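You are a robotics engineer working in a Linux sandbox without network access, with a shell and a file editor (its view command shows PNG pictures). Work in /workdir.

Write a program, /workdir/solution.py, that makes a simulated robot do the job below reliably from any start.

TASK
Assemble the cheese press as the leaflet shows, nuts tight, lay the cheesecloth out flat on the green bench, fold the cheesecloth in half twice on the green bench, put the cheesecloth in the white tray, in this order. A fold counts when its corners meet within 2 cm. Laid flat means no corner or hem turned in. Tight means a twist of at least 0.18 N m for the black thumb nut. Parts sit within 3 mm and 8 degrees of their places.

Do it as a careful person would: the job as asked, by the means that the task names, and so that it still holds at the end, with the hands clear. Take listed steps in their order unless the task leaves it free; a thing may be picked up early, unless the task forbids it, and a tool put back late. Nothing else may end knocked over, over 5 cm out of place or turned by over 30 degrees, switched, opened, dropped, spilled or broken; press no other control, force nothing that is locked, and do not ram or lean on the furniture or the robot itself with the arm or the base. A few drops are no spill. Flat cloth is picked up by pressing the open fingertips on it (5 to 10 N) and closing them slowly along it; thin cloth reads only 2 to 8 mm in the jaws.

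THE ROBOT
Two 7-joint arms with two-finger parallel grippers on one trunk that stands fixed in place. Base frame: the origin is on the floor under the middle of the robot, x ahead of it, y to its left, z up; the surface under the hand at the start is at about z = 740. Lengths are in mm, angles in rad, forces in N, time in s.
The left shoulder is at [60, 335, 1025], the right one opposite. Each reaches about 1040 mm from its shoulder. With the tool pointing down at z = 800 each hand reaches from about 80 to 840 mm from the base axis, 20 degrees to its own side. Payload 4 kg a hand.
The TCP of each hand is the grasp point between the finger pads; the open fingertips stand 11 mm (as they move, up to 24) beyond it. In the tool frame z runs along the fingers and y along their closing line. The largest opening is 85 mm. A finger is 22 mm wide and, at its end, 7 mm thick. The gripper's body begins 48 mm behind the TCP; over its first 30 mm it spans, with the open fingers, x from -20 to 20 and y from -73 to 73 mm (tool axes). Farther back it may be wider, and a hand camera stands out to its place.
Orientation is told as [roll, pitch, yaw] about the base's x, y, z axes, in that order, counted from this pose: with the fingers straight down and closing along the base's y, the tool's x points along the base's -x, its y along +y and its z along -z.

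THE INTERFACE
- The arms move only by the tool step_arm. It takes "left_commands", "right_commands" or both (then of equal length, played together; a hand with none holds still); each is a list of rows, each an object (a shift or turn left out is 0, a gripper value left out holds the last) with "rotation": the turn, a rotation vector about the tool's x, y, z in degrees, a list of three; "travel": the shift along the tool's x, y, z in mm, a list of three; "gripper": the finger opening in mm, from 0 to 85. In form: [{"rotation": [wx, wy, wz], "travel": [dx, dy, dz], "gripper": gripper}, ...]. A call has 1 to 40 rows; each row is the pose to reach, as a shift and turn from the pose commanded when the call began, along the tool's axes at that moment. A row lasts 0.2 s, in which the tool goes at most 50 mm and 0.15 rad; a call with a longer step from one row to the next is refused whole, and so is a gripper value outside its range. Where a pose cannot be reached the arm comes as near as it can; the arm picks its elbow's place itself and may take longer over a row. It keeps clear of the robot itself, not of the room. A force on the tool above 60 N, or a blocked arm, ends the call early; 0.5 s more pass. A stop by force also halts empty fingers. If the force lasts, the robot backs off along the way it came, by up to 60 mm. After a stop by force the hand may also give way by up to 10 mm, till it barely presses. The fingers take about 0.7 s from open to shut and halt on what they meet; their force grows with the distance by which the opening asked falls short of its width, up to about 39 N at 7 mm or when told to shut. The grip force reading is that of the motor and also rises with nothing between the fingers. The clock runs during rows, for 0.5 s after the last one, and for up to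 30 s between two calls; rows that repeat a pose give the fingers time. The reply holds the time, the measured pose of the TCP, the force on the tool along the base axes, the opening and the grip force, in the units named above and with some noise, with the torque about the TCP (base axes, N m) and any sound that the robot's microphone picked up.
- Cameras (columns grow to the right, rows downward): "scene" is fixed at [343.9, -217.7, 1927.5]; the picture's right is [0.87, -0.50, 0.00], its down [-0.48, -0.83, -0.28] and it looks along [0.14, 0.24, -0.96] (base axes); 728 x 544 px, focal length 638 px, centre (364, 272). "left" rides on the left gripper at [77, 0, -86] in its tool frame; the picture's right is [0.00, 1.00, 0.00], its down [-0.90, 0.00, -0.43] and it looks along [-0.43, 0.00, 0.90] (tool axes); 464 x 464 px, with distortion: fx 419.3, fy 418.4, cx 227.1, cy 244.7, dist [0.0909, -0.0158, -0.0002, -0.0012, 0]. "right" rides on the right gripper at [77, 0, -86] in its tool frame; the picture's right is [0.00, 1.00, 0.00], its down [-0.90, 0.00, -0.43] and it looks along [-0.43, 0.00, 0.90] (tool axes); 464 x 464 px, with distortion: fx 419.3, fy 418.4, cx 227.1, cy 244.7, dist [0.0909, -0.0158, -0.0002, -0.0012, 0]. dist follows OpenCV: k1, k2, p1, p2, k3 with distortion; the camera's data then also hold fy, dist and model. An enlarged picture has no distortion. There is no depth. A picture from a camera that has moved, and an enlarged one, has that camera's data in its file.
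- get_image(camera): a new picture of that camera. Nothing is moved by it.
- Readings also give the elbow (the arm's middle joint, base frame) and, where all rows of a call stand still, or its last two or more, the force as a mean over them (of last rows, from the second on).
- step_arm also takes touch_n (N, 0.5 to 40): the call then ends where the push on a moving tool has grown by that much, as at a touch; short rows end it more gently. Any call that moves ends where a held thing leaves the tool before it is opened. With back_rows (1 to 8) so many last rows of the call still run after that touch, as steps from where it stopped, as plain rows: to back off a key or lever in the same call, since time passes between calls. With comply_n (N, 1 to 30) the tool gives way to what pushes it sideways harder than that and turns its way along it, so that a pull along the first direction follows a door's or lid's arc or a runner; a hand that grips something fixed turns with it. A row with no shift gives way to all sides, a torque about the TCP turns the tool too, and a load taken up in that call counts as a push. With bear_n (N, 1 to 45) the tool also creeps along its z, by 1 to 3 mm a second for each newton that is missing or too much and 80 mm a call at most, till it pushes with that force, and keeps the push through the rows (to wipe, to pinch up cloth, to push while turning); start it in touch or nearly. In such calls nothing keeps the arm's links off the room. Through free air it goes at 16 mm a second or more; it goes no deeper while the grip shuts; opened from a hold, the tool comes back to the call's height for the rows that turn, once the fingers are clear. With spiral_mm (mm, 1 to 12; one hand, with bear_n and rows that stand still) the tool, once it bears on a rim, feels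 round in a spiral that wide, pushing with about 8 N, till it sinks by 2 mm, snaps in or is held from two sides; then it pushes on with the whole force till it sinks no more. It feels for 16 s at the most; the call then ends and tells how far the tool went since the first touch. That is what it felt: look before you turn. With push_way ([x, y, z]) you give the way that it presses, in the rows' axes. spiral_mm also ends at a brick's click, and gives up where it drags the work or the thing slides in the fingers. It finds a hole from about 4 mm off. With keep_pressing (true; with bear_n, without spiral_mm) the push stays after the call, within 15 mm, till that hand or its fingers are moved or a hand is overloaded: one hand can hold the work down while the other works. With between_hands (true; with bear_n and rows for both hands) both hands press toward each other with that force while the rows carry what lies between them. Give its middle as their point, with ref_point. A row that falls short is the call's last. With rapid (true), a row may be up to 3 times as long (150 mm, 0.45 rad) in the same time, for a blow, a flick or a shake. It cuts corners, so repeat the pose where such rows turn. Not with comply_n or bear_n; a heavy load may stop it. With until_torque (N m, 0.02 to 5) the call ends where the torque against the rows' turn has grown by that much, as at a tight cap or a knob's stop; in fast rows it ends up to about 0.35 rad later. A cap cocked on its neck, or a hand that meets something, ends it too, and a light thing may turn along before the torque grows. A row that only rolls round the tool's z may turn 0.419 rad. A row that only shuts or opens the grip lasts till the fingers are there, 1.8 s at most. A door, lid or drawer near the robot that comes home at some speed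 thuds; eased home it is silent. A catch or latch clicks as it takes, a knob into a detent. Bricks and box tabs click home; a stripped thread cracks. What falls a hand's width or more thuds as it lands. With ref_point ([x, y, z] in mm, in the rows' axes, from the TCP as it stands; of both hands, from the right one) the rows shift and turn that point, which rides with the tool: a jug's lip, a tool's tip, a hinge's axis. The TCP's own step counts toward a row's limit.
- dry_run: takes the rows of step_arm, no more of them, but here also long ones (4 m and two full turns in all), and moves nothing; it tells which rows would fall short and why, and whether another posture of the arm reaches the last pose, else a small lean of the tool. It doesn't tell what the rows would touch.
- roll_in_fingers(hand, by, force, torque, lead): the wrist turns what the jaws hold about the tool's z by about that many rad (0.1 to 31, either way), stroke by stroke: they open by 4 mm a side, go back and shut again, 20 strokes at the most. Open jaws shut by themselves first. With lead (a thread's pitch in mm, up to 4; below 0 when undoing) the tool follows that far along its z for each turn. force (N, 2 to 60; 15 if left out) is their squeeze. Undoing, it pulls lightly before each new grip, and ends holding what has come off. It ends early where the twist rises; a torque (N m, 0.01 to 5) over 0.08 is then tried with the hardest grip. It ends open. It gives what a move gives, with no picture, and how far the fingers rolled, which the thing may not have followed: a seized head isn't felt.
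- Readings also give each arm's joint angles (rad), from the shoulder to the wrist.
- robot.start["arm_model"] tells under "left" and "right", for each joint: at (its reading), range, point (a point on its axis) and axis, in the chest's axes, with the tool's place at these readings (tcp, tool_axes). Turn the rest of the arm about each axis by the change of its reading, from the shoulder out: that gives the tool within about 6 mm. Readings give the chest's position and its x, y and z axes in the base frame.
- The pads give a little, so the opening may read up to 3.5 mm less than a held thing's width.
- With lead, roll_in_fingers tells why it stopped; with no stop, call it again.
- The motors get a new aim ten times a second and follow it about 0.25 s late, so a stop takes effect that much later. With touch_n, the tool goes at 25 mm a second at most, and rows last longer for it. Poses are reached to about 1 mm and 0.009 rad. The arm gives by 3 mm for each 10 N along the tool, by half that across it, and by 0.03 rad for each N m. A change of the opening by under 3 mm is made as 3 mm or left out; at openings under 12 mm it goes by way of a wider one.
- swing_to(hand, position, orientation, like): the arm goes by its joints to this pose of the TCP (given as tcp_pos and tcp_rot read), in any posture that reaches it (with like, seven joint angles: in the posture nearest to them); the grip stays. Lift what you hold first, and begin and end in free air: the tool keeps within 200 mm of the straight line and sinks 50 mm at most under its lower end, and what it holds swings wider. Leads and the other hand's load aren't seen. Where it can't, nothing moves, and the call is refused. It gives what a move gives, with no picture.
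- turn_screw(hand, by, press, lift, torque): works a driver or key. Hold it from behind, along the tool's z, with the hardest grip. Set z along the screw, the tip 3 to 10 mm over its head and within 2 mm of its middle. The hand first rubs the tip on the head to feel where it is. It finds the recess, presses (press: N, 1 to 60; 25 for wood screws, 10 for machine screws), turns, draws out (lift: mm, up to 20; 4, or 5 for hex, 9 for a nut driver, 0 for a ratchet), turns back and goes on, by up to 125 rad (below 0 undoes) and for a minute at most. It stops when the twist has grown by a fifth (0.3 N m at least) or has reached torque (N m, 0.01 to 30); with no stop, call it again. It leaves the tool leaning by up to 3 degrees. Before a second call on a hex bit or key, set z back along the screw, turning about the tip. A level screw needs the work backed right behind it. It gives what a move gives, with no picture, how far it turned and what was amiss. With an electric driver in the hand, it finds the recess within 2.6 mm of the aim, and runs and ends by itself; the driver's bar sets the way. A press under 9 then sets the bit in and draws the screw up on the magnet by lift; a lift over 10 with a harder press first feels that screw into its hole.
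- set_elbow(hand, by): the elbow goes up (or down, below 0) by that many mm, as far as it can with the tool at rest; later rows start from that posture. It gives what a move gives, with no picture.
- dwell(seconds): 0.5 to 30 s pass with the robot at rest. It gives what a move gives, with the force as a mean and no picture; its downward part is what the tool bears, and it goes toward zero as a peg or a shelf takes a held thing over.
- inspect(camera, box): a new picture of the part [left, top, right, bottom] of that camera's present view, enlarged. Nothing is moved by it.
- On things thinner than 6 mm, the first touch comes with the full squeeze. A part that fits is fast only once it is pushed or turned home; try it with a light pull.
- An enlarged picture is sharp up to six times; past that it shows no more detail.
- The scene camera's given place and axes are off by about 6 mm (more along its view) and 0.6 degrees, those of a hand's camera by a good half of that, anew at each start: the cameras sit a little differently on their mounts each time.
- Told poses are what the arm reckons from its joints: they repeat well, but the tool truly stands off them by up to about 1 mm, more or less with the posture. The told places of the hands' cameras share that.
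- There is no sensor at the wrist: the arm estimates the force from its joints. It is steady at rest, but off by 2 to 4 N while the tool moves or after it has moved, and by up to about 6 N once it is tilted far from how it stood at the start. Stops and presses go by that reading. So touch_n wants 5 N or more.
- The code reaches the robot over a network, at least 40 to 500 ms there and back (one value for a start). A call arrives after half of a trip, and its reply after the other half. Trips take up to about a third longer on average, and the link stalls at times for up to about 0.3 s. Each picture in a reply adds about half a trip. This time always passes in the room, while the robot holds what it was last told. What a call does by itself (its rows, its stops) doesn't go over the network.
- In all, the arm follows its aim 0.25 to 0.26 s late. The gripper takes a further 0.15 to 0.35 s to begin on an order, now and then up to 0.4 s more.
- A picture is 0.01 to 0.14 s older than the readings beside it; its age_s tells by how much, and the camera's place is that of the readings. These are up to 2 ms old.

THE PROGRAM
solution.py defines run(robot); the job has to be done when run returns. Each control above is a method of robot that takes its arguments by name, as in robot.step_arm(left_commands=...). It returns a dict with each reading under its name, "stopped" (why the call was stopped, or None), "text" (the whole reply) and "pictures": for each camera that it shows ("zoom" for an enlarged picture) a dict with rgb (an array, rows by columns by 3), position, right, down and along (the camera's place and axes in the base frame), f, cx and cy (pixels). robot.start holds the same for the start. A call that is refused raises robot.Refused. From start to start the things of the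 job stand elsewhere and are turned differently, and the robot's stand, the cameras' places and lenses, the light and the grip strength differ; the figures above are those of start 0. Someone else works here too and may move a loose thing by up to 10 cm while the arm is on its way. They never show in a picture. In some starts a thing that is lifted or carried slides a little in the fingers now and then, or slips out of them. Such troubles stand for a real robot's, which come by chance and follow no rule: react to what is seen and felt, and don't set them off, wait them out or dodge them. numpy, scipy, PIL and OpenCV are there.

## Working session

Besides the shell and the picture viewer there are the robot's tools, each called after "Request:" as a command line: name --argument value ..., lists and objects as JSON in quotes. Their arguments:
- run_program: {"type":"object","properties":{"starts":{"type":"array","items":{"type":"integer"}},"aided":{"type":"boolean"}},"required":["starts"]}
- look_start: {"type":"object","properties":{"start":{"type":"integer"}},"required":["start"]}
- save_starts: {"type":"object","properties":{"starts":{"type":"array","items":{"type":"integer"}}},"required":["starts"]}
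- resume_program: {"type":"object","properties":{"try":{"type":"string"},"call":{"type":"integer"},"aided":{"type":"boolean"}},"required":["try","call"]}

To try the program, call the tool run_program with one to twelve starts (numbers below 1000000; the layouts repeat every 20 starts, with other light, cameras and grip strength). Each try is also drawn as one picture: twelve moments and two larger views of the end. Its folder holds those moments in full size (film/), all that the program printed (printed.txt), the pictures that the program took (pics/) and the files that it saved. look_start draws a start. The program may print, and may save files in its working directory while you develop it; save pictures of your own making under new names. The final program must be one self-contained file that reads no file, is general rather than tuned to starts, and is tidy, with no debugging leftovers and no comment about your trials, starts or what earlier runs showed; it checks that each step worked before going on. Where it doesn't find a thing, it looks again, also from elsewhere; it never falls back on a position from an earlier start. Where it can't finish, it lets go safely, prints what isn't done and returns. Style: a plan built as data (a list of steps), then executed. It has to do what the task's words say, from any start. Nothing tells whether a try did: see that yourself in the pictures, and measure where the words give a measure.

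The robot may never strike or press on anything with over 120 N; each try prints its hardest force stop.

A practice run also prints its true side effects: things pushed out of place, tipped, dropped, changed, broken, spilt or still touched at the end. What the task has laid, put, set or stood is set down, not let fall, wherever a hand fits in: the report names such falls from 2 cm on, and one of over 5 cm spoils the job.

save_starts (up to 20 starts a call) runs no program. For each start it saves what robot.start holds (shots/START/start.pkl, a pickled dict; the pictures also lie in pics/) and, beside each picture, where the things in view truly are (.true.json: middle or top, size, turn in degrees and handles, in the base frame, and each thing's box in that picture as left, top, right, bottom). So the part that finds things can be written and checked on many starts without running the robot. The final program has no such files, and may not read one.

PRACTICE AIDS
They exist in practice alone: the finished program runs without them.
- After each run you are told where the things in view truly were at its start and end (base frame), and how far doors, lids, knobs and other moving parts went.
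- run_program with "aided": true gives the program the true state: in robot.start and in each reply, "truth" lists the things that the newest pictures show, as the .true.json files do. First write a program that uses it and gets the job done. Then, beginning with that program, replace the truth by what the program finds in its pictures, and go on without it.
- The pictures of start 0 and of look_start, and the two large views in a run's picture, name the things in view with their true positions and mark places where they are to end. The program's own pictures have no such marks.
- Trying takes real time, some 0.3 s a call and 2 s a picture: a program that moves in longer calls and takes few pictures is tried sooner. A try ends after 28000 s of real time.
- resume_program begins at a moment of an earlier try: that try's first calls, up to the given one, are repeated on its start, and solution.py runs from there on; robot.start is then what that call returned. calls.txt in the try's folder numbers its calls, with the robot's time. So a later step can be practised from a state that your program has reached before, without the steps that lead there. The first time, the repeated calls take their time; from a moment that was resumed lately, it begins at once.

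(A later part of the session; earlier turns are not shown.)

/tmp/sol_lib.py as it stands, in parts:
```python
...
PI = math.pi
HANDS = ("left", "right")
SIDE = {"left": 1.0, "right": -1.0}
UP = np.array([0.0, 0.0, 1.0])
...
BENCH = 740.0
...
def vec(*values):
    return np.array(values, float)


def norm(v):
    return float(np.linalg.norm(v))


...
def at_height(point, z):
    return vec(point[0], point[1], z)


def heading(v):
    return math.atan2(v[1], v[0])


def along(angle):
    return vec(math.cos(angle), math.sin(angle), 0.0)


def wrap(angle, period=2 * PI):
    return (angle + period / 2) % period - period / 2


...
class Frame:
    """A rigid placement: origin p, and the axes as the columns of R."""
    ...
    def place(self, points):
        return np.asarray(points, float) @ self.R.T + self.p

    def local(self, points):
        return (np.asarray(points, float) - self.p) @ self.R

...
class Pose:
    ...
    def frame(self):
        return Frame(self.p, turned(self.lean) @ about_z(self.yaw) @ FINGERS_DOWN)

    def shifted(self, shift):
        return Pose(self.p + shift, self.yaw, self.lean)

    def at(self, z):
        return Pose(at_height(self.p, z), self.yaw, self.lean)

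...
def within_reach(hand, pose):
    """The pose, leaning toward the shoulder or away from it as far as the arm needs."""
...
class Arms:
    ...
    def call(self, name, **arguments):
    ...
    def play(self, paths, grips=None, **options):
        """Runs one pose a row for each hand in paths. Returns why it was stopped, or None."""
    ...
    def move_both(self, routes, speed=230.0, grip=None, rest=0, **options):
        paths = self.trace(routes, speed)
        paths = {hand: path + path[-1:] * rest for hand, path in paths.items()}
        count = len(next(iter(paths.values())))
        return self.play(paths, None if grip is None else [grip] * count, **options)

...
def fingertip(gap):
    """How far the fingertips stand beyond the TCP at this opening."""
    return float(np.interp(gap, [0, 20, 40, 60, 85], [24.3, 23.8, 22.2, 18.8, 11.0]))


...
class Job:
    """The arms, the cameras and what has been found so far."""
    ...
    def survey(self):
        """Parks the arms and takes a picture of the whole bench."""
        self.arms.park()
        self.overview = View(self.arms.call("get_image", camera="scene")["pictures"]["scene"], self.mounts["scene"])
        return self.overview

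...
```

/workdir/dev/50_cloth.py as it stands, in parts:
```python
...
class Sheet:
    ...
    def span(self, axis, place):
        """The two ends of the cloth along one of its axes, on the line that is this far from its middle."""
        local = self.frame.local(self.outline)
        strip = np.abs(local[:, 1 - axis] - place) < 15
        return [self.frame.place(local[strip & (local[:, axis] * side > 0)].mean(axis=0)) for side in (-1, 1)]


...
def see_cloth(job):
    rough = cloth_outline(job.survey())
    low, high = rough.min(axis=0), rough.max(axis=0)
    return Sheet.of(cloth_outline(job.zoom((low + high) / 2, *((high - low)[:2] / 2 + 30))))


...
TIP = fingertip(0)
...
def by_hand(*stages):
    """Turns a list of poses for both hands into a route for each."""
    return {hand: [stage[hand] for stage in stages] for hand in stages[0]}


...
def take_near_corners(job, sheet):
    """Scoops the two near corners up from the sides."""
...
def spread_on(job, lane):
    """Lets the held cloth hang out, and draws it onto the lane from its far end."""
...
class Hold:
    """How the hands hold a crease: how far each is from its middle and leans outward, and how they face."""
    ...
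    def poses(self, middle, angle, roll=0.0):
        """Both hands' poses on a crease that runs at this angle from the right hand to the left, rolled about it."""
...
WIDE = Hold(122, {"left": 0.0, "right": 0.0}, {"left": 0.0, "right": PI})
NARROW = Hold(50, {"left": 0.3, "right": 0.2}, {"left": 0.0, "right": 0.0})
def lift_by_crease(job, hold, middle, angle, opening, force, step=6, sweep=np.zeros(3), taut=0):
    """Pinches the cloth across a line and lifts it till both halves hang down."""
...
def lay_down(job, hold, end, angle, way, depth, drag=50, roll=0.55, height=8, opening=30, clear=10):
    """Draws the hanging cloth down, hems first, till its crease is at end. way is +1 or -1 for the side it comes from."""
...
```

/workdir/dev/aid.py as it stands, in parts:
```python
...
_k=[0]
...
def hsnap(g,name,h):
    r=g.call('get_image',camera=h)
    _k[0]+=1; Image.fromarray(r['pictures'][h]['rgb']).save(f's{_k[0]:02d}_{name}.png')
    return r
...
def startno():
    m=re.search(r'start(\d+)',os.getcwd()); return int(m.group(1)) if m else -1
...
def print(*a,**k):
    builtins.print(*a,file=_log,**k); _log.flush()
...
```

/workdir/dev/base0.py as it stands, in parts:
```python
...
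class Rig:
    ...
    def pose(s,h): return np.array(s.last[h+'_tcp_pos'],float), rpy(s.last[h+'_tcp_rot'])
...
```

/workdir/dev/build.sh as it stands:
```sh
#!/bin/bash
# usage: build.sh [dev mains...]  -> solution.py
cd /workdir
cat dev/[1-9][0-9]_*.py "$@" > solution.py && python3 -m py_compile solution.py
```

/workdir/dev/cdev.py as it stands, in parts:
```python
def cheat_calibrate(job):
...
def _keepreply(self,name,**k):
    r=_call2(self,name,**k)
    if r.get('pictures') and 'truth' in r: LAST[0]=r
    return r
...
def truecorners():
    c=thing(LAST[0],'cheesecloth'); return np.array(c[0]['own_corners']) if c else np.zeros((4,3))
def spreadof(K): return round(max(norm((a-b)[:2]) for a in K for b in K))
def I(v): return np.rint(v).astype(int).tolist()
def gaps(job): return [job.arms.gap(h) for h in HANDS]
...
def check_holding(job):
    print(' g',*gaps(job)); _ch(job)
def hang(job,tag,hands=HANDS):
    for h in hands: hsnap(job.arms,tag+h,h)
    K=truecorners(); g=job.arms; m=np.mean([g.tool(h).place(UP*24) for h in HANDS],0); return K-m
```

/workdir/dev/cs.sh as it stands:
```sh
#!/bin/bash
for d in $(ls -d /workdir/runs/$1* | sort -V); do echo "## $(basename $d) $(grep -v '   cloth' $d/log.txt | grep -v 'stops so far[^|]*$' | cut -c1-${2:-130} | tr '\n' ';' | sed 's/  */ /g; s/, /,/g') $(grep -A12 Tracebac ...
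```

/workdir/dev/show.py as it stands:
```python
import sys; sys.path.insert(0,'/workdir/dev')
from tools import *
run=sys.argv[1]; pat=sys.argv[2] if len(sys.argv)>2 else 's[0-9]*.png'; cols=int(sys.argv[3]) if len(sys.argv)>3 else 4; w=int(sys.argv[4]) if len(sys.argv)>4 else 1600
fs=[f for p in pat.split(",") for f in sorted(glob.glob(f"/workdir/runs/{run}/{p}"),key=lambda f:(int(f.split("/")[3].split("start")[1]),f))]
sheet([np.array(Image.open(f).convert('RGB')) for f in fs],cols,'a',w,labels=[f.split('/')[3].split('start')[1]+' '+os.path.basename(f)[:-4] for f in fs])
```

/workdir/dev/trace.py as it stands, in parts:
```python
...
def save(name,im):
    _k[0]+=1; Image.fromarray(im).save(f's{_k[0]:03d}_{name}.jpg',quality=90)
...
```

Request:
run_program --starts '[35,55,75,95,115,135,155]' --aided true

```text
start 35: the program ran to its end; ended at 141 s after 59 calls; force stops 0; side effects: none; picture: runs/027_start35/film.png
truly, at the start (base frame, mm): cheese press base middle [602.0, 333.0, 810.0], turned 13.0 degrees; cheese hoop middle [368.0, 473.0, 775.0], turned 126.0 degrees; wooden follower middle [390.0, 350.0, 784.0], turned -90.0 degrees; press bar middle [280.0, 410.0, 766.0], turned -90.0 degrees; black thumb nut middle [455.0, 239.0, 753.0], turned 79.0 degrees; black thumb nut middle [401.0, 242.0, 757.0], turned 103.0 degrees; cheesecloth middle [404.0, 48.0, 749.0], its own corners [[528.0, -50.0, 741.0], [552.0, 120.0, 741.0], [261.0, 140.0, 741.0], [279.0, -79.0, 741.0]], 58% lying open; green bench top [613.0, -70.0, 740.0], turned -90.0 degrees; cloth tray top [527.0, -281.0, 744.0], turned -94.0 degrees; white tray middle [527.0, -281.0, 755.0], turned -94.0 degrees; press parts board middle [350.0, 375.0,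 748.0], turned -90.0 degrees; cheese press leaflet middle [881.0, 36.0, 873.0], turned -95.0 degrees
truly, at the end (base frame, mm): cheese press base middle [602.0, 333.0, 810.0], turned 13.0 degrees; cheese hoop middle [368.0, 473.0, 775.0], turned 126.0 degrees; wooden follower middle [390.0, 350.0, 784.0], turned -90.0 degrees; press bar middle [280.0, 410.0, 766.0], turned -90.0 degrees; black thumb nut middle [455.0, 239.0, 753.0], turned 79.0 degrees; black thumb nut middle [401.0, 242.0, 757.0], turned 103.0 degrees; cheesecloth middle [538.0, -272.0, 756.0], its own corners [[596.0, -300.0, 745.0], [618.0, -348.0, 757.0], [442.0, -302.0, 753.0], [432.0, -273.0, 746.0]], 30% lying open; green bench top [613.0, -70.0, 740.0], turned -90.0 degrees; cloth tray top [527.0, -281.0, 744.0], turned -94.0 degrees; press parts board middle [350.0, 375.0, 748.0], turned -90.0 degrees

start 55: the program ran to its end; ended at 157 s after 59 calls; force stops 0; side effects: none; picture: runs/027_start55/film.png
truly, at the start (base frame, mm): cheese press base middle [602.0, 333.0, 810.0], turned 13.0 degrees; cheese hoop middle [368.0, 473.0, 775.0], turned 126.0 degrees; wooden follower middle [390.0, 350.0, 784.0], turned -90.0 degrees; press bar middle [280.0, 410.0, 766.0], turned -90.0 degrees; black thumb nut middle [455.0, 240.0, 753.0], turned 79.0 degrees; black thumb nut middle [401.0, 242.0, 757.0], turned 103.0 degrees; cheesecloth middle [404.0, 48.0, 749.0], its own corners [[528.0, -50.0, 741.0], [552.0, 120.0, 741.0], [261.0, 140.0, 741.0], [279.0, -79.0, 741.0]], 58% lying open; green bench top [613.0, -70.0, 740.0], turned -90.0 degrees; cloth tray top [527.0, -281.0, 744.0], turned -94.0 degrees; white tray middle [527.0, -281.0, 755.0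], turned -94.0 degrees; press parts board middle [350.0, 375.0, 748.0], turned -90.0 degrees
truly, at the end (base frame, mm): cheese press base middle [602.0, 333.0, 810.0], turned 13.0 degrees; cheese hoop middle [368.0, 473.0, 775.0], turned 126.0 degrees; wooden follower middle [390.0, 350.0, 784.0], turned -90.0 degrees; press bar middle [280.0, 410.0, 766.0], turned -90.0 degrees; black thumb nut middle [455.0, 240.0, 753.0], turned 79.0 degrees; black thumb nut middle [401.0, 242.0, 757.0], turned 103.0 degrees; cheesecloth middle [527.0, -279.0, 754.0], its own corners [[431.0, -363.0, 750.0], [478.0, -303.0, 744.0], [458.0, -316.0, 754.0], [477.0, -373.0, 745.0]], 27% lying open; green bench top [613.0, -70.0, 740.0], turned -90.0 degrees; cloth tray top [526.0, -275.0, 744.0], turned -95.0 degrees; press parts board middle [350.0, 375.0, 748.0], turned -90.0 degrees

start 75: the program ran to its end; ended at 124 s after 59 calls; force stops 0; side effects: none; picture: runs/027_start75/film.png
truly, at the start (base frame, mm): cheese press base middle [602.0, 333.0, 810.0], turned 13.0 degrees; cheese hoop middle [368.0, 473.0, 775.0], turned 126.0 degrees; wooden follower middle [390.0, 350.0, 784.0], turned -90.0 degrees; press bar middle [280.0, 410.0, 766.0], turned -90.0 degrees; black thumb nut middle [455.0, 239.0, 753.0], turned 79.0 degrees; black thumb nut middle [401.0, 242.0, 757.0], turned 103.0 degrees; cheesecloth middle [404.0, 48.0, 749.0], its own corners [[528.0, -50.0, 741.0], [552.0, 120.0, 741.0], [261.0, 140.0, 741.0], [279.0, -79.0, 741.0]], 58% lying open; green bench top [613.0, -70.0, 740.0], turned -90.0 degrees; cloth tray top [527.0, -281.0, 744.0], turned -94.0 degrees; press parts board middle [350.0, 375.0, 748.0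], turned -90.0 degrees; white tray middle [527.0, -281.0, 755.0], turned -94.0 degrees
truly, at the end (base frame, mm): cheese press base middle [602.0, 333.0, 810.0], turned 13.0 degrees; cheese hoop middle [368.0, 473.0, 775.0], turned 126.0 degrees; wooden follower middle [390.0, 350.0, 784.0], turned -90.0 degrees; press bar middle [280.0, 410.0, 766.0], turned -90.0 degrees; black thumb nut middle [455.0, 239.0, 753.0], turned 79.0 degrees; black thumb nut middle [401.0, 242.0, 757.0], turned 103.0 degrees; cheesecloth middle [537.0, -281.0, 751.0], its own corners [[506.0, -345.0, 744.0], [521.0, -306.0, 745.0], [434.0, -323.0, 755.0], [478.0, -355.0, 745.0]], 29% lying open; green bench top [613.0, -70.0, 740.0], turned -90.0 degrees; cloth tray top [526.0, -272.0, 744.0], turned -94.0 degrees; press parts board middle [350.0, 375.0, 748.0], turned -90.0 degrees

start 95: the program ran to its end; ended at 74 s after 25 calls; force stops 0; side effects: cheesecloth is still touched; picture: runs/027_start95/film.png
truly, at the start (base frame, mm): cheese press base middle [602.0, 333.0, 810.0], turned 13.0 degrees; cheese hoop middle [368.0, 473.0, 775.0], turned 126.0 degrees; wooden follower middle [390.0, 350.0, 784.0], turned -90.0 degrees; press bar middle [280.0, 410.0, 766.0], turned -90.0 degrees; black thumb nut middle [455.0, 240.0, 753.0], turned 79.0 degrees; black thumb nut middle [401.0, 242.0, 757.0], turned 103.0 degrees; cheesecloth middle [404.0, 48.0, 749.0], its own corners [[528.0, -50.0, 741.0], [552.0, 120.0, 741.0], [261.0, 140.0, 741.0], [279.0, -79.0, 741.0]], 58% lying open; green bench top [613.0, -70.0, 740.0], turned -90.0 degrees; cloth tray top [527.0, -281.0, 744.0], turned -94.0 degrees; press parts board middle [350.0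, 375.0, 748.0], turned -90.0 degrees; white tray middle [527.0, -281.0, 755.0], turned -94.0 degrees
truly, at the end (base frame, mm): cheese press base middle [602.0, 333.0, 810.0], turned 13.0 degrees; cheese hoop middle [368.0, 473.0, 775.0], turned 126.0 degrees; wooden follower middle [390.0, 350.0, 784.0], turned -90.0 degrees; press bar middle [280.0, 410.0, 766.0], turned -90.0 degrees; black thumb nut middle [455.0, 240.0, 753.0], turned 79.0 degrees; black thumb nut middle [401.0, 242.0, 757.0], turned 103.0 degrees; cheesecloth middle [281.0, -580.0, 932.0], its own corners [[315.0, -515.0, 956.0], [266.0, -638.0, 769.0], [263.0, -567.0, 780.0], [239.0, -599.0, 963.0]], 13% lying open; green bench top [613.0, -70.0, 740.0], turned -90.0 degrees; cloth tray top [527.0, -281.0, 744.0], turned -94.0 degrees; press parts board middle [350.0, 375.0, 748.0], turned -90.0 degrees

start 115: the program ran to its end; ended at 139 s after 59 calls; force stops 0; side effects: none; picture: runs/027_start115/film.png
truly, at the start (base frame, mm): cheese press base middle [602.0, 333.0, 810.0], turned 13.0 degrees; cheese hoop middle [368.0, 473.0, 775.0], turned 126.0 degrees; wooden follower middle [390.0, 350.0, 784.0], turned -90.0 degrees; press bar middle [280.0, 410.0, 766.0], turned -90.0 degrees; black thumb nut middle [455.0, 240.0, 753.0], turned 79.0 degrees; black thumb nut middle [401.0, 242.0, 757.0], turned 103.0 degrees; cheesecloth middle [404.0, 48.0, 749.0], its own corners [[528.0, -50.0, 741.0], [552.0, 120.0, 741.0], [261.0, 140.0, 741.0], [279.0, -79.0, 741.0]], 58% lying open; green bench top [613.0, -70.0, 740.0], turned -90.0 degrees; cloth tray top [527.0, -281.0, 744.0], turned -94.0 degrees; press parts board middle [350.0, 375.0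, 748.0], turned -90.0 degrees; white tray middle [527.0, -281.0, 755.0], turned -94.0 degrees
truly, at the end (base frame, mm): cheese press base middle [602.0, 333.0, 810.0], turned 13.0 degrees; cheese hoop middle [368.0, 473.0, 775.0], turned 126.0 degrees; wooden follower middle [390.0, 350.0, 784.0], turned -90.0 degrees; press bar middle [280.0, 410.0, 766.0], turned -90.0 degrees; black thumb nut middle [455.0, 240.0, 753.0], turned 79.0 degrees; black thumb nut middle [401.0, 242.0, 757.0], turned 103.0 degrees; cheesecloth middle [562.0, -271.0, 754.0], its own corners [[595.0, -387.0, 745.0], [606.0, -375.0, 745.0], [461.0, -302.0, 748.0], [483.0, -327.0, 745.0]], 30% lying open; green bench top [613.0, -70.0, 740.0], turned -90.0 degrees; cloth tray top [527.0, -281.0, 744.0], turned -94.0 degrees; press parts board middle [350.0, 375.0, 748.0], turned -90.0 degrees

start 135: the program ran to its end; ended at 148 s after 59 calls; force stops 0; side effects: none; picture: runs/027_start135/film.png
truly, at the start (base frame, mm): cheese press base middle [602.0, 333.0, 810.0], turned 13.0 degrees; cheese hoop middle [368.0, 473.0, 775.0], turned 126.0 degrees; wooden follower middle [390.0, 350.0, 784.0], turned -90.0 degrees; press bar middle [280.0, 410.0, 766.0], turned -90.0 degrees; black thumb nut middle [455.0, 239.0, 753.0], turned 79.0 degrees; black thumb nut middle [401.0, 242.0, 757.0], turned 103.0 degrees; cheesecloth middle [404.0, 48.0, 749.0], its own corners [[528.0, -50.0, 741.0], [552.0, 120.0, 741.0], [261.0, 140.0, 741.0], [279.0, -79.0, 741.0]], 58% lying open; green bench top [613.0, -70.0, 740.0], turned -90.0 degrees; cloth tray top [527.0, -281.0, 744.0], turned -94.0 degrees; press parts board middle [350.0, 375.0, 748.0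], turned -90.0 degrees; white tray middle [527.0, -281.0, 755.0], turned -94.0 degrees
truly, at the end (base frame, mm): cheese press base middle [602.0, 333.0, 810.0], turned 13.0 degrees; cheese hoop middle [368.0, 473.0, 775.0], turned 126.0 degrees; wooden follower middle [390.0, 350.0, 784.0], turned -90.0 degrees; press bar middle [280.0, 410.0, 766.0], turned -90.0 degrees; black thumb nut middle [455.0, 239.0, 753.0], turned 79.0 degrees; black thumb nut middle [401.0, 242.0, 757.0], turned 103.0 degrees; cheesecloth middle [523.0, -272.0, 758.0], its own corners [[517.0, -328.0, 745.0], [525.0, -307.0, 745.0], [426.0, -272.0, 756.0], [470.0, -321.0, 745.0]], 23% lying open; green bench top [613.0, -70.0, 740.0], turned -90.0 degrees; cloth tray top [527.0, -281.0, 744.0], turned -94.0 degrees; press parts board middle [350.0, 375.0, 748.0], turned -90.0 degrees

start 155: the program ran to its end; ended at 134 s after 59 calls; force stops 0; side effects: none; picture: runs/027_start155/film.png
truly, at the start (base frame, mm): cheese press base middle [602.0, 333.0, 810.0], turned 13.0 degrees; cheese hoop middle [368.0, 473.0, 775.0], turned 126.0 degrees; wooden follower middle [390.0, 350.0, 784.0], turned -90.0 degrees; press bar middle [280.0, 410.0, 766.0], turned -90.0 degrees; black thumb nut middle [455.0, 239.0, 753.0], turned 79.0 degrees; black thumb nut middle [401.0, 242.0, 757.0], turned 103.0 degrees; cheesecloth middle [404.0, 48.0, 749.0], its own corners [[528.0, -50.0, 741.0], [552.0, 120.0, 741.0], [261.0, 140.0, 741.0], [279.0, -79.0, 741.0]], 58% lying open; green bench top [613.0, -70.0, 740.0], turned -90.0 degrees; cloth tray top [527.0, -281.0, 744.0], turned -94.0 degrees; press parts board middle [350.0, 375.0, 748.0],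 turned -90.0 degrees; white tray middle [527.0, -281.0, 755.0], turned -94.0 degrees
truly, at the end (base frame, mm): cheese press base middle [602.0, 333.0, 810.0], turned 13.0 degrees; cheese hoop middle [368.0, 473.0, 775.0], turned 126.0 degrees; wooden follower middle [390.0, 350.0, 784.0], turned -90.0 degrees; press bar middle [280.0, 410.0, 766.0], turned -90.0 degrees; black thumb nut middle [455.0, 239.0, 753.0], turned 79.0 degrees; black thumb nut middle [401.0, 242.0, 757.0], turned 103.0 degrees; cheesecloth middle [534.0, -276.0, 752.0], its own corners [[508.0, -325.0, 745.0], [596.0, -313.0, 745.0], [417.0, -282.0, 753.0], [455.0, -292.0, 746.0]], 30% lying open; green bench top [613.0, -70.0, 740.0], turned -90.0 degrees; cloth tray top [527.0, -281.0, 744.0], turned -94.0 degrees; press parts board middle [350.0, 375.0, 748.0], turned -90.0 degrees
```

```bash
cd /workdir; dev/cs.sh 027; python3 dev/show.py '027_start*' 's03*,s04*,s05*,s06*,s08*,s10*' 7 1960
```

```text
## 027_start35 V 122 40 3 60 30; g 5.2 2.0; g 2.0 2.0;flat [163,-156,156,151,-160,146,-134,-148]; g 4.9 2.0; g 2.0 2.0;H1 [-2,-8,-5] [-3,-2,1]; g 2.0 2.0;F1 [158,318] miss [-6,-10] [2,-5]; g 12.5 11.9; g 12.5 11.9;H2 x [96,94,-60,-67] z [-181,-183,-144,-128]; g 12.5 11.9;F2 [179,130] SPREAD 204 x [56,108,-86,-80] y [-8,48,-8,-32]; g 2.3 4.3; g 2.3 2.3;H3 x [46,111,-58,-74] z [-183,-144,-121,-93]; g 2.3 2.3;TRAY [175,136] SPREAD 201 x [74,96,-80,-90] y [6,-42,4,33]; 
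## 027_start55 V 140 40 0 60 38; g 2.0 4.4; g 2.0 2.0;flat [163,-157,155,151,-161,146,-147,-151]; g 2.4 4.4; g 2.4 2.0;H1 [-9,-13,2] [-5,-13,-3]; g 2.4 2.0;F1 [157,321] miss [-1,-13] [1,-12]; g 2.8 12.0; g 2.8 11.6;H2 x [-73,-61,-69,-74] z [-144,-147,-131,-125]; g 2.8 11.6;F2 [162,159] SPREAD 27 x [-5,8,-1,-3] y [-10,14,4,-8]; g 4.0 7.6; g 3.6 2.4;H3 x [-93,-64,-78,-69] z [-144,-129,-107,-146]; g 3.6 2.4;TRAY [151,151] SPREAD 76 x [-30,17,-3,16] y [-24,36,23,-34]; 
## 027_start75 V 140 50 3 70 30; g 1.6 2.0; g 1.6 2.0;flat [161,-155,155,152,-161,143,-136,-148]; g 2.0 2.0; g 2.0 2.0;H1 [-6,-8,0] [7,-12,2]; g 2.0 2.0; #30 step_arm: left hand out of reach,approached as far as the arm can: row 4 (row 4: joint 6 at its end (1 is at the shoulder);; q [0.18,1.08,-0.2,0.44,0.01,2.05,1.26] [0.26,1.08,-0.18,0.4,-0.04,2.03,1.19];F1 [158,319] miss [-1,-7] [8,-7]; g 2.8 4.8; g 2.4 2.8;H2 x [-42,-82,-84,-44] z [-139,-124,-123,-122]; g 2.4 2.8;F2 [174,162] SPREAD 44 x [23,-17,-21,16] y [8,0,2,-9]; g 4.4 6.0; g 2.0 2.4;H3 x [-7,-24,-78,-41] z [-182,-179,-123,-153]; g 2.0 2.4;TRAY [179,149] SPREAD 89 x [21,36,-51,-7] y [-13,26,9,-23]; 
## 027_start95 V 140 60 0 70 38; g 3.5 1.9; g 1.6 1.9;flat [163,-156,156,151,-160,146,-148,-151]; g 5.7 9.7; #23 step_arm: stopped in row 5 (left hand): the held thing left the tool; g 0.0 9.7;TROUBLE the left hand does not hold the cloth; 
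## 027_start115 V 122 76 0 80 30; g 4.1 2.9; g 1.9 2.4;flat [162,-156,156,153,-160,145,-147,-150]; g 4.1 2.4; g 2.4 2.4;H1 [17,-7,-8] [12,-5,1]; g 2.4 2.4;F1 [147,315] miss [-8,-6] [2,-4]; g 5.5 6.0; g 3.1 3.1;H2 x [-60,-52,-56,-43] z [-127,-130,-125,-121]; g 3.1 3.1;F2 [148,153] SPREAD 21 x [-10,6,-8,12] y [0,4,-1,-3]; g 1.9 5.5; g 1.9 2.4;H3 x [90,102,-59,-35] z [-184,-184,-125,-155]; g 1.9 1.9;TRAY [155,164] SPREAD 162 x [59,70,-75,-53] y [-39,-27,46,21]; 
## 027_start135 V 140 76 3 80 45; g 2.0 2.0; g 2.0 2.0;flat [163,-154,156,152,-160,145,-143,-148]; g 2.4 2.0; g 2.4 2.0;H1 [-5,-5,-12] [0,-2,-3]; g 2.4 2.0; #30 step_arm: left hand out of reach,approached as far as the arm can: row 4 (row 4: joint 6 at its end (1 is at the shoulder);; q [0.18,1.08,-0.18,0.45,0.0,2.05,1.26] [0.23,1.09,-0.31,0.39,0.06,2.03,1.15];F1 [150,291] miss [-14,-2] [0,-4]; g 4.1 4.4; g 4.1 2.7;H2 x [-47,-82,-86,-27] z [-118,-111,-107,-110]; g 4.1 2.7;F2 [169,150] SPREAD 67 x [22,-25,-32,35] y [14,-2,-6,-4]; g 2.4 4.4; g 2.0 3.2;H3 x [-38,-50,-89,-47] z [-149,-137,-109,-124]; g 2.0 3.2;TRAY [129,125] SPREAD 107 x [32,40,-58,-14] y [-21,0,35,-14]; 
## 027_start155 V 100 50 0 50 24; g 2.3 2.1; g 2.1 2.1;flat [163,-155,158,153,-160,148,-147,-151]; g 3.6 2.1; g 2.1 2.1;H1 [-2,-11,-6] [19,-5,3]; g 2.1 2.1;F1 [157,318] miss [-7,-8] [3,-2]; g 2.1 7.6; g 2.1 2.7;H2 x [3,4,-53,-47] z [-184,-182,-144,-137]; g 2.1 2.7;F2 [154,170] SPREAD 107 x [32,36,-42,-26] y [30,34,-12,-52]; g 3.6 2.1; g 2.3 2.1;H3 x [5,8,-94,-81] z [-185,-185,-115,-104]; g 2.3 2.1;TRAY [167,146] SPREAD 182 x [14,102,-77,-39] y [-22,-10,21,11]; 
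```

View /workdir/v/a.png

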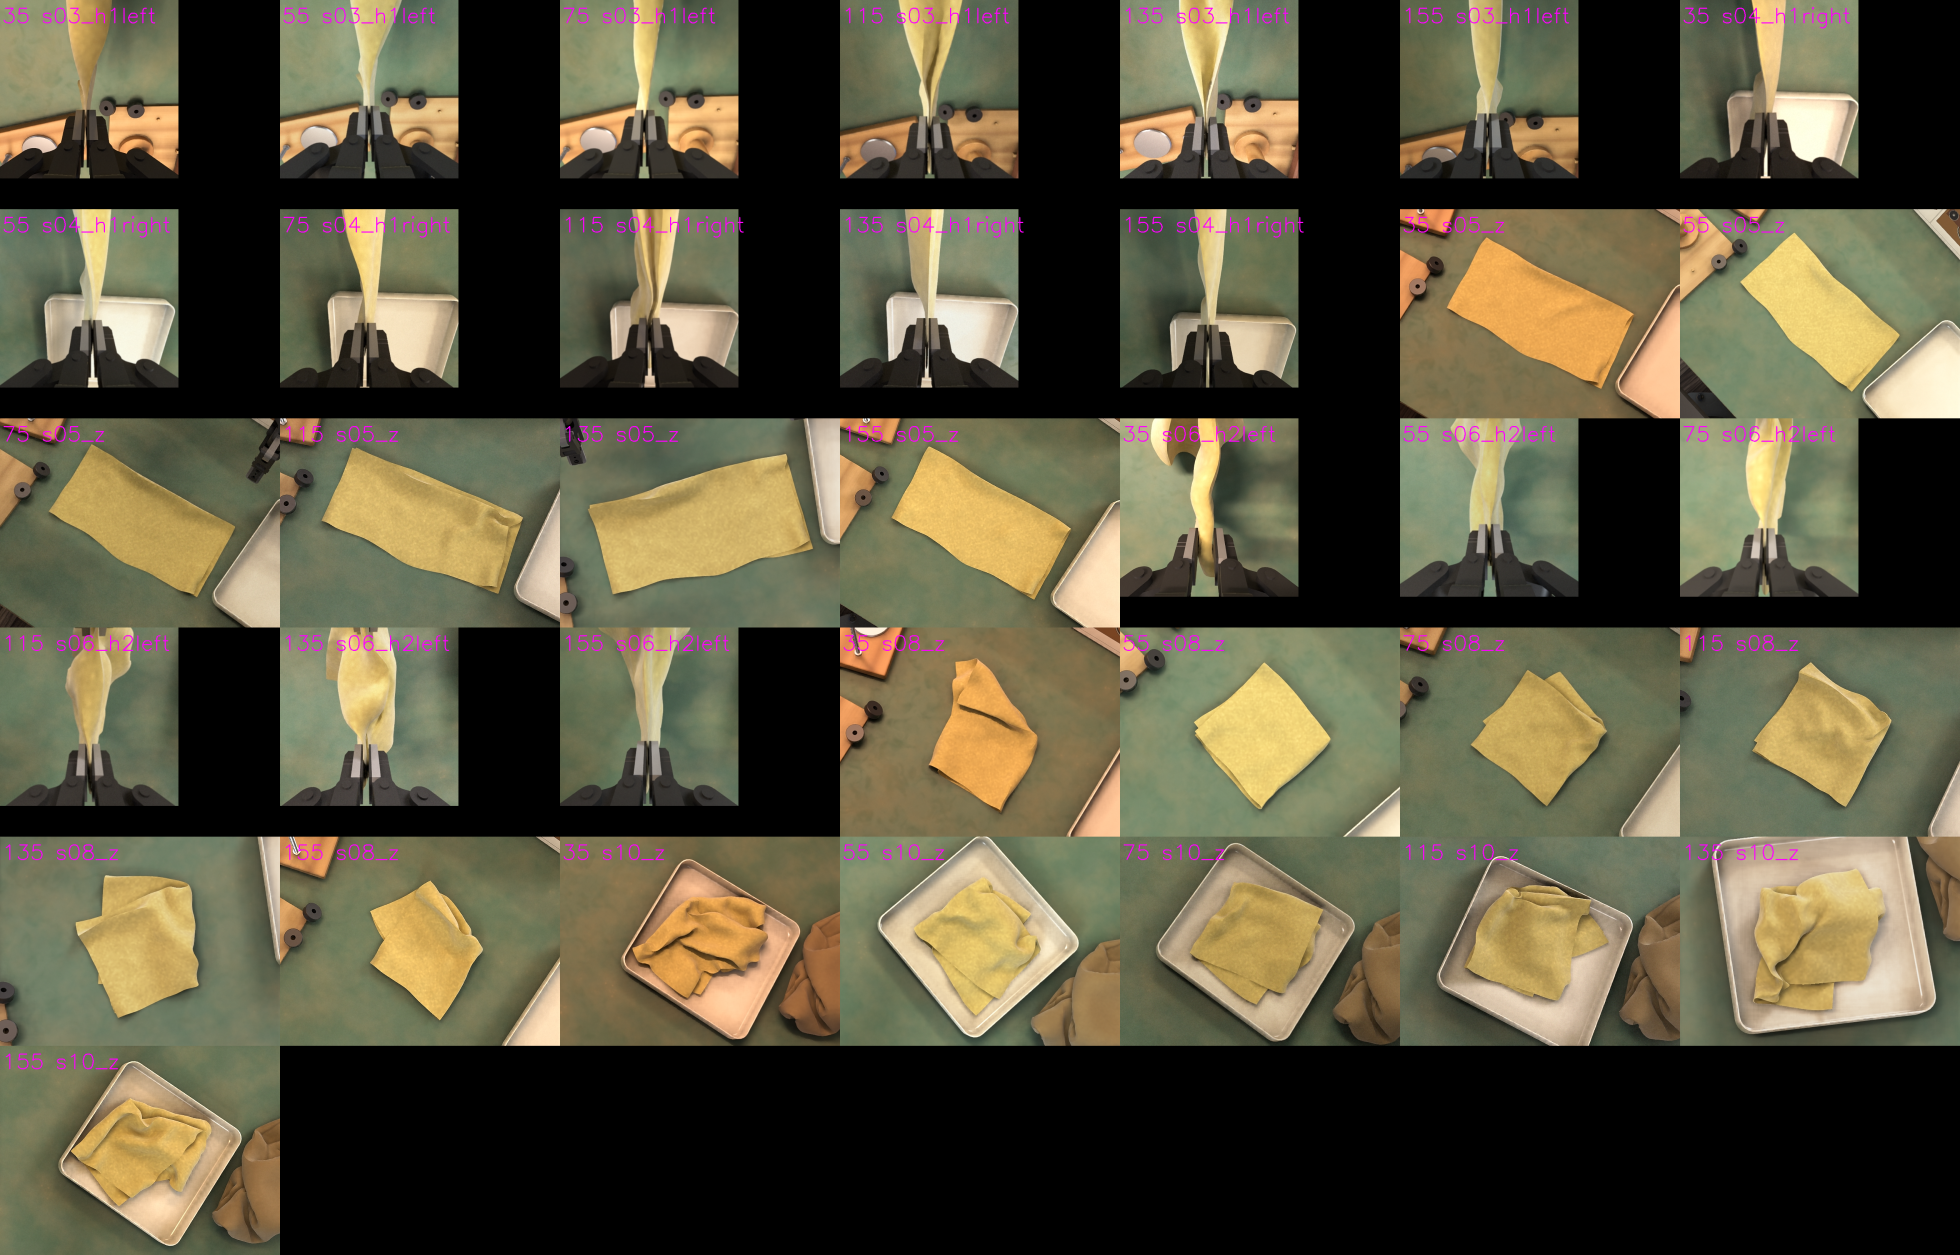

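```bash
cd /workdir; cat > dev/main_c13.py <<'E'
def lift2(job,hold,middle,angle,op,force,tag):
    arms=job.arms; poses=hold.poses(middle,angle)
    outside = {hand: pose.shifted(along(angle) * 50 * SIDE[hand]) for hand, pose in poses.items()}
    arms.move_both({hand: [within_reach(hand, outside[hand].at(960)), poses[hand].at(860)] for hand in HANDS}, grip=op)
    touch={h:p.shifted(UP*(11*math.sin(norm(p.lean))-(TIP-fingertip(op))*math.cos(norm(p.lean)))) for h,p in poses.items()}
    arms.move_both({h:[p.shifted(UP*r) for r in (40,8,4,1)] for h,p in touch.items()},grip=op)
    arms.play({h:[arms.aim[h]]*4 for h in HANDS},bear_n=force); zs(job,tag)
    G=[*np.linspace(op,14,math.ceil((op-14)/6)+1)[1:]]; k=len(G)//2; prev=op
    for gs in (G[:k],G[k:],[0,0,0,0]):
        arms.play({h:[arms.aim[h].shifted(UP*.7*(fingertip(w+6)-fingertip(prev+6))) for w in gs] for h in HANDS},gs,bear_n=force); prev=gs[-1]; zs(job,tag)
    check_holding(job)
    arms.move_both(by_hand(hold.poses(at_height(middle,BENCH+40),angle)),speed=60); zs(job,tag); print(' g',*gaps(job))
    arms.move_both(by_hand(hold.poses(at_height(middle,BENCH+190),angle)),speed=130); check_holding(job)
def zs(job,tag):
    r=job.arms.call('get_image',camera='right'); _k[0]+=1; Image.fromarray(r['pictures']['right']['rgb'][120:400,87:367]).save(f's{_k[0]:02d}_{tag}.png')
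def run(robot):
    job=Job(robot); g=job.arms; n=startno(); v=(n//20-1)%7
    inset,op2,lean,op3,in3=[(4,44,.2,50,16),(8,44,.2,56,20),(4,56,.2,50,16),(8,56,.2,60,22),(14,56,.2,50,20),(4,76,.2,56,16),(6,50,.05,50,16)][v]
    print('V',inset,op2,lean,op3,in3); WIDE.half=128
    tray=cheat_calibrate(job)
    try:
        s=see_cloth(job)
        lane=Frame(vec(490,27,BENCH))
        take_near_corners(job,s); spread_on(job,lane)
        s=see_cloth(job); K=truecorners(); print('flat',I(s.frame.local(K)[3,:2]))
        l,r=(np.mean(s.span(0,y),axis=0) for y in(122,-122)); a=heading(l-r)
        lift_by_crease(job,WIDE,at_height((l+r)/2,BENCH+2),a,48,8,taut=2)
        lay_down(job,WIDE,lane.place(vec(-70,0,0)),PI/2,-1,24,clear=14)
        s=see_cloth(job); K=truecorners(); print('F1',I(s.size),'miss',I((K[0]-K[3])[:2]),I((K[1]-K[2])[:2]))
        c=np.mean([np.mean(s.span(1,x),axis=0) for x in(-50,50)],axis=0); a=PI+s.frame.yaw; f=s.frame.R[:,0]
        lo,hi=[(p-c)@f for p in s.span(0,0)]; hi-=inset+11; lo+=22
        H=Hold((hi-lo)/2,{'left':.42-lean,'right':lean},NARROW.facing)
        lift2(job,H,at_height(c+f*(lo+hi)/2,BENCH+4),a,op2,8,'p2')
        K=hang(job,'h2',['right']); print('H2 x',I(K[:,0]),'z',I(K[:,2]))
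        lay_down(job,H,lane.place(vec(0,-75,0)),PI,-1,op2/2,clear=op2/2-10)
        s=see_cloth(job); K=truecorners(); D=K-K.mean(0); print('F2',I(s.size),'SPREAD',spreadof(K),'x',I(D[:,0]),'y',I(D[:,1]))
        a=PI+s.frame.yaw; H=Hold(56,{'left':.25,'right':.2},NARROW.facing)
        lift2(job,H,at_height(s.frame.place(vec(2,-s.size[1]/2+in3,0)),BENCH+6),a,op3,8,'p3')
        K=hang(job,'h3',['right']); print('H3 x',I(K[:,0]),'z',I(K[:,2]))
        ty=wrap(tray.yaw,PI/2)
        lay_down(job,H,at_height(tray.p+along(ty+PI/2)*72,744),PI+ty,1,22,drag=20,roll=.5,opening=24,clear=3)
        s=see_cloth(job); K=truecorners(); D=K-K.mean(0); print('TRAY',I(s.size),'SPREAD',spreadof(K),'x',I(D[:,0]),'y',I(D[:,1]))
    except Trouble as t: print('TROUBLE',t); job.survey()
E
dev/build.sh dev/aid.py dev/cdev.py dev/main_c13.py
```

```text
(no output)
```

Request:
run_program --starts '[35,55,75,95,115,135,155]' --aided true

```text
start 35: the program ran to its end; ended at 164 s after 72 calls; force stops 0; side effects: none; picture: runs/028_start35/film.png
truly, at the start (base frame, mm): cheese press base middle [602.0, 333.0, 810.0], turned 13.0 degrees; cheese hoop middle [368.0, 473.0, 775.0], turned 126.0 degrees; wooden follower middle [390.0, 350.0, 784.0], turned -90.0 degrees; press bar middle [280.0, 410.0, 766.0], turned -90.0 degrees; black thumb nut middle [455.0, 239.0, 753.0], turned 79.0 degrees; black thumb nut middle [401.0, 242.0, 757.0], turned 103.0 degrees; cheesecloth middle [404.0, 48.0, 749.0], its own corners [[528.0, -50.0, 741.0], [552.0, 120.0, 741.0], [261.0, 140.0, 741.0], [279.0, -79.0, 741.0]], 58% lying open; green bench top [613.0, -70.0, 740.0], turned -90.0 degrees; cloth tray top [527.0, -281.0, 744.0], turned -94.0 degrees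; white tray middle [527.0, -281.0, 755.0], turned -94.0 degrees; press parts board middle [350.0, 375.0, 748.0], turned -90.0 degrees; cheese press leaflet middle [881.0, 36.0, 873.0], turned -95.0 degrees
truly, at the end (base frame, mm): cheese press base middle [602.0, 333.0, 810.0], turned 13.0 degrees; cheese hoop middle [368.0, 473.0, 775.0], turned 126.0 degrees; wooden follower middle [390.0, 350.0, 784.0], turned -90.0 degrees; press bar middle [280.0, 410.0, 766.0], turned -90.0 degrees; black thumb nut middle [455.0, 239.0, 753.0], turned 79.0 degrees; black thumb nut middle [401.0, 242.0, 757.0], turned 103.0 degrees; cheesecloth middle [511.0, -260.0, 754.0], its own corners [[535.0, -369.0, 747.0], [550.0, -329.0, 747.0], [543.0, -332.0, 745.0], [531.0, -351.0, 755.0]], 23% lying open; green bench top [613.0, -70.0, 740.0], turned -90.0 degrees; cloth tray top [527.0, -281.0, 744.0], turned -94.0 degrees; press parts board middle [350.0, 375.0, 748.0], turned -90.0 degrees

start 55: the program ran to its end; ended at 71 s after 25 calls; force stops 0; side effects: cheesecloth is still touched; picture: runs/028_start55/film.png
truly, at the start (base frame, mm): cheese press base middle [602.0, 333.0, 810.0], turned 13.0 degrees; cheese hoop middle [368.0, 473.0, 775.0], turned 126.0 degrees; wooden follower middle [390.0, 350.0, 784.0], turned -90.0 degrees; press bar middle [280.0, 410.0, 766.0], turned -90.0 degrees; black thumb nut middle [455.0, 240.0, 753.0], turned 79.0 degrees; black thumb nut middle [401.0, 242.0, 757.0], turned 103.0 degrees; cheesecloth middle [404.0, 48.0, 749.0], its own corners [[528.0, -50.0, 741.0], [552.0, 120.0, 741.0], [261.0, 140.0, 741.0], [279.0, -79.0, 741.0]], 58% lying open; green bench top [613.0, -70.0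, 740.0], turned -90.0 degrees; cloth tray top [527.0, -281.0, 744.0], turned -94.0 degrees; white tray middle [527.0, -281.0, 755.0], turned -94.0 degrees; press parts board middle [350.0, 375.0, 748.0], turned -90.0 degrees
truly, at the end (base frame, mm): cheese press base middle [602.0, 333.0, 810.0], turned 13.0 degrees; cheese hoop middle [368.0, 473.0, 775.0], turned 126.0 degrees; wooden follower middle [390.0, 350.0, 784.0], turned -90.0 degrees; press bar middle [280.0, 410.0, 766.0], turned -90.0 degrees; black thumb nut middle [455.0, 240.0, 753.0], turned 79.0 degrees; black thumb nut middle [401.0, 242.0, 757.0], turned 103.0 degrees; cheesecloth middle [286.0, 585.0, 933.0], its own corners [[264.0, 567.0, 769.0], [229.0, 591.0, 943.0], [208.0, 510.0, 968.0], [330.0, 596.0, 776.0]], 13% lying open; green bench top [613.0, -70.0, 740.0], turned -90.0 degrees; cloth tray top [527.0, -281.0, 744.0], turned -94.0 degrees; press parts board middle [350.0, 375.0, 748.0], turned -90.0 degrees

start 75: the program ran to its end; ended at 159 s after 72 calls; force stops 0; side effects: none; picture: runs/028_start75/film.png
truly, at the start (base frame, mm): cheese press base middle [602.0, 333.0, 810.0], turned 13.0 degrees; cheese hoop middle [368.0, 473.0, 775.0], turned 126.0 degrees; wooden follower middle [390.0, 350.0, 784.0], turned -90.0 degrees; press bar middle [280.0, 410.0, 766.0], turned -90.0 degrees; black thumb nut middle [455.0, 239.0, 753.0], turned 79.0 degrees; black thumb nut middle [401.0, 242.0, 757.0], turned 103.0 degrees; cheesecloth middle [404.0, 48.0, 749.0], its own corners [[528.0, -50.0, 741.0], [552.0, 120.0, 741.0], [261.0, 140.0, 741.0], [279.0, -79.0, 741.0]], 58% lying open; green bench top [613.0, -70.0, 740.0],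 turned -90.0 degrees; cloth tray top [527.0, -281.0, 744.0], turned -94.0 degrees; press parts board middle [350.0, 375.0, 748.0], turned -90.0 degrees; white tray middle [527.0, -281.0, 755.0], turned -94.0 degrees
truly, at the end (base frame, mm): cheese press base middle [602.0, 333.0, 810.0], turned 13.0 degrees; cheese hoop middle [368.0, 473.0, 775.0], turned 126.0 degrees; wooden follower middle [390.0, 350.0, 784.0], turned -90.0 degrees; press bar middle [280.0, 410.0, 766.0], turned -90.0 degrees; black thumb nut middle [455.0, 239.0, 753.0], turned 79.0 degrees; black thumb nut middle [401.0, 242.0, 757.0], turned 103.0 degrees; cheesecloth middle [515.0, -258.0, 752.0], its own corners [[573.0, -364.0, 745.0], [602.0, -295.0, 745.0], [541.0, -352.0, 745.0], [577.0, -350.0, 745.0]], 26% lying open; green bench top [613.0, -70.0, 740.0], turned -90.0 degrees; cloth tray top [527.0, -281.0, 744.0], turned -94.0 degrees; press parts board middle [350.0, 375.0, 748.0], turned -90.0 degrees

start 95: the program ran to its end; ended at 176 s after 72 calls; force stops 0; side effects: none; picture: runs/028_start95/film.png
truly, at the start (base frame, mm): cheese press base middle [602.0, 333.0, 810.0], turned 13.0 degrees; cheese hoop middle [368.0, 473.0, 775.0], turned 126.0 degrees; wooden follower middle [390.0, 350.0, 784.0], turned -90.0 degrees; press bar middle [280.0, 410.0, 766.0], turned -90.0 degrees; black thumb nut middle [455.0, 240.0, 753.0], turned 79.0 degrees; black thumb nut middle [401.0, 242.0, 757.0], turned 103.0 degrees; cheesecloth middle [404.0, 48.0, 749.0], its own corners [[528.0, -50.0, 741.0], [552.0, 120.0, 741.0], [261.0, 140.0, 741.0], [279.0, -79.0, 741.0]], 58% lying open; green bench top [613.0, -70.0, 740.0], turned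 -90.0 degrees; cloth tray top [527.0, -281.0, 744.0], turned -94.0 degrees; press parts board middle [350.0, 375.0, 748.0], turned -90.0 degrees; white tray middle [527.0, -281.0, 755.0], turned -94.0 degrees
truly, at the end (base frame, mm): cheese press base middle [602.0, 333.0, 810.0], turned 13.0 degrees; cheese hoop middle [368.0, 473.0, 775.0], turned 126.0 degrees; wooden follower middle [390.0, 350.0, 784.0], turned -90.0 degrees; press bar middle [280.0, 410.0, 766.0], turned -90.0 degrees; black thumb nut middle [455.0, 240.0, 753.0], turned 79.0 degrees; black thumb nut middle [401.0, 242.0, 757.0], turned 103.0 degrees; cheesecloth middle [521.0, -254.0, 752.0], its own corners [[615.0, -332.0, 745.0], [608.0, -285.0, 745.0], [529.0, -346.0, 745.0], [536.0, -361.0, 758.0]], 29% lying open; green bench top [613.0, -70.0, 740.0], turned -90.0 degrees; cloth tray top [527.0, -281.0, 744.0], turned -94.0 degrees; press parts board middle [350.0, 375.0, 748.0], turned -90.0 degrees

start 115: the program ran to its end; ended at 147 s after 73 calls; force stops 0; side effects: none; picture: runs/028_start115/film.png
truly, at the start (base frame, mm): cheese press base middle [602.0, 333.0, 810.0], turned 13.0 degrees; cheese hoop middle [368.0, 473.0, 775.0], turned 126.0 degrees; wooden follower middle [390.0, 350.0, 784.0], turned -90.0 degrees; press bar middle [280.0, 410.0, 766.0], turned -90.0 degrees; black thumb nut middle [455.0, 240.0, 753.0], turned 79.0 degrees; black thumb nut middle [401.0, 242.0, 757.0], turned 103.0 degrees; cheesecloth middle [404.0, 48.0, 749.0], its own corners [[528.0, -50.0, 741.0], [552.0, 120.0, 741.0], [261.0, 140.0, 741.0], [279.0, -79.0, 741.0]], 58% lying open; green bench top [613.0, -70.0, 740.0], turned -90.0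 degrees; cloth tray top [527.0, -281.0, 744.0], turned -94.0 degrees; press parts board middle [350.0, 375.0, 748.0], turned -90.0 degrees; white tray middle [527.0, -281.0, 755.0], turned -94.0 degrees
truly, at the end (base frame, mm): cheese press base middle [602.0, 333.0, 810.0], turned 13.0 degrees; cheese hoop middle [368.0, 473.0, 775.0], turned 126.0 degrees; wooden follower middle [390.0, 350.0, 784.0], turned -90.0 degrees; press bar middle [280.0, 410.0, 766.0], turned -90.0 degrees; black thumb nut middle [455.0, 240.0, 753.0], turned 79.0 degrees; black thumb nut middle [401.0, 242.0, 757.0], turned 103.0 degrees; cheesecloth middle [521.0, -254.0, 753.0], its own corners [[598.0, -338.0, 745.0], [625.0, -282.0, 748.0], [539.0, -348.0, 745.0], [461.0, -344.0, 745.0]], 29% lying open; green bench top [613.0, -70.0, 740.0], turned -90.0 degrees; cloth tray top [529.0, -274.0, 744.0], turned -93.0 degrees; white tray middle [529.0, -274.0, 755.0], turned -93.0 degrees; brown shorts middle [611.0, -532.0, 772.0], its own corners (two of the hem, then the upper outer ends) [[568.0, -493.0, 741.0], [588.0, -599.0, 741.0], [616.0, -611.0, 763.0], [525.0, -500.0, 741.0]], the middle of its top edge [625.0, -612.0, 791.0], 21% lying open; cheese press leaflet middle [881.0, 37.0, 873.0], turned -95.0 degrees

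start 135: the program ran to its end; ended at 64 s after 25 calls; force stops 0; side effects: cheesecloth is still touched; picture: runs/028_start135/film.png
truly, at the start (base frame, mm): cheese press base middle [602.0, 333.0, 810.0], turned 13.0 degrees; cheese hoop middle [368.0, 473.0, 775.0], turned 126.0 degrees; wooden follower middle [390.0, 350.0, 784.0], turned -90.0 degrees; press bar middle [280.0, 410.0, 766.0], turned -90.0 degrees; black thumb nut middle [455.0, 239.0, 753.0], turned 79.0 degrees; black thumb nut middle [401.0, 242.0, 757.0], turned 103.0 degrees; cheesecloth middle [404.0, 48.0, 749.0], its own corners [[528.0, -50.0, 741.0], [552.0, 120.0, 741.0], [261.0, 140.0, 741.0], [279.0, -79.0, 741.0]], 58% lying open; green bench top [613.0, -70.0, 740.0], turned -90.0 degrees; cloth tray top [527.0, -281.0, 744.0], turned -94.0 degrees; press parts board middle [350.0, 375.0, 748.0], turned -90.0 degrees; white tray middle [527.0, -281.0, 755.0], turned -94.0 degrees
truly, at the end (base frame, mm): cheese press base middle [602.0, 333.0, 810.0], turned 13.0 degrees; cheese hoop middle [368.0, 473.0, 775.0], turned 126.0 degrees; wooden follower middle [390.0, 350.0, 784.0], turned -90.0 degrees; press bar middle [280.0, 410.0, 766.0], turned -90.0 degrees; black thumb nut middle [455.0, 239.0, 753.0], turned 79.0 degrees; black thumb nut middle [401.0, 242.0, 757.0], turned 103.0 degrees; cheesecloth middle [294.0, -566.0, 932.0], its own corners [[258.0, -500.0, 947.0], [287.0, -596.0, 774.0], [314.0, -559.0, 773.0], [232.0, -575.0, 948.0]], 12% lying open; green bench top [613.0, -70.0, 740.0], turned -90.0 degrees; cloth tray top [527.0, -281.0, 744.0], turned -94.0 degrees; press parts board middle [350.0, 375.0, 748.0], turned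 -90.0 degrees

start 155: the program ran to its end; ended at 145 s after 72 calls; force stops 0; side effects: none; picture: runs/028_start155/film.png
truly, at the start (base frame, mm): cheese press base middle [602.0, 333.0, 810.0], turned 13.0 degrees; cheese hoop middle [368.0, 473.0, 775.0], turned 126.0 degrees; wooden follower middle [390.0, 350.0, 784.0], turned -90.0 degrees; press bar middle [280.0, 410.0, 766.0], turned -90.0 degrees; black thumb nut middle [455.0, 239.0, 753.0], turned 79.0 degrees; black thumb nut middle [401.0, 242.0, 757.0], turned 103.0 degrees; cheesecloth middle [404.0, 48.0, 749.0], its own corners [[528.0, -50.0, 741.0], [552.0, 120.0, 741.0], [261.0, 140.0, 741.0], [279.0, -79.0, 741.0]], 58% lying open; green bench top [613.0, -70.0, 740.0], turned -90.0 degrees; cloth tray top [527.0, -281.0, 744.0], turned -94.0 degrees; press parts board middle [350.0, 375.0, 748.0], turned -90.0 degrees; white tray middle [527.0, -281.0, 755.0], turned -94.0 degrees
truly, at the end (base frame, mm): cheese press base middle [602.0, 333.0, 810.0], turned 13.0 degrees; cheese hoop middle [368.0, 473.0, 775.0], turned 126.0 degrees; wooden follower middle [390.0, 350.0, 784.0], turned -90.0 degrees; press bar middle [280.0, 410.0, 766.0], turned -90.0 degrees; black thumb nut middle [455.0, 239.0, 753.0], turned 79.0 degrees; black thumb nut middle [401.0, 242.0, 757.0], turned 103.0 degrees; cheesecloth middle [507.0, -253.0, 753.0], its own corners [[641.0, -318.0, 745.0], [625.0, -276.0, 745.0], [420.0, -309.0, 745.0], [455.0, -347.0, 745.0]], 30% lying open; green bench top [613.0, -70.0, 740.0], turned -90.0 degrees; cloth tray top [527.0, -279.0, 744.0], turned -94.0 degrees; press parts board middle [350.0, 375.0, 748.0], turned -90.0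 degrees
```

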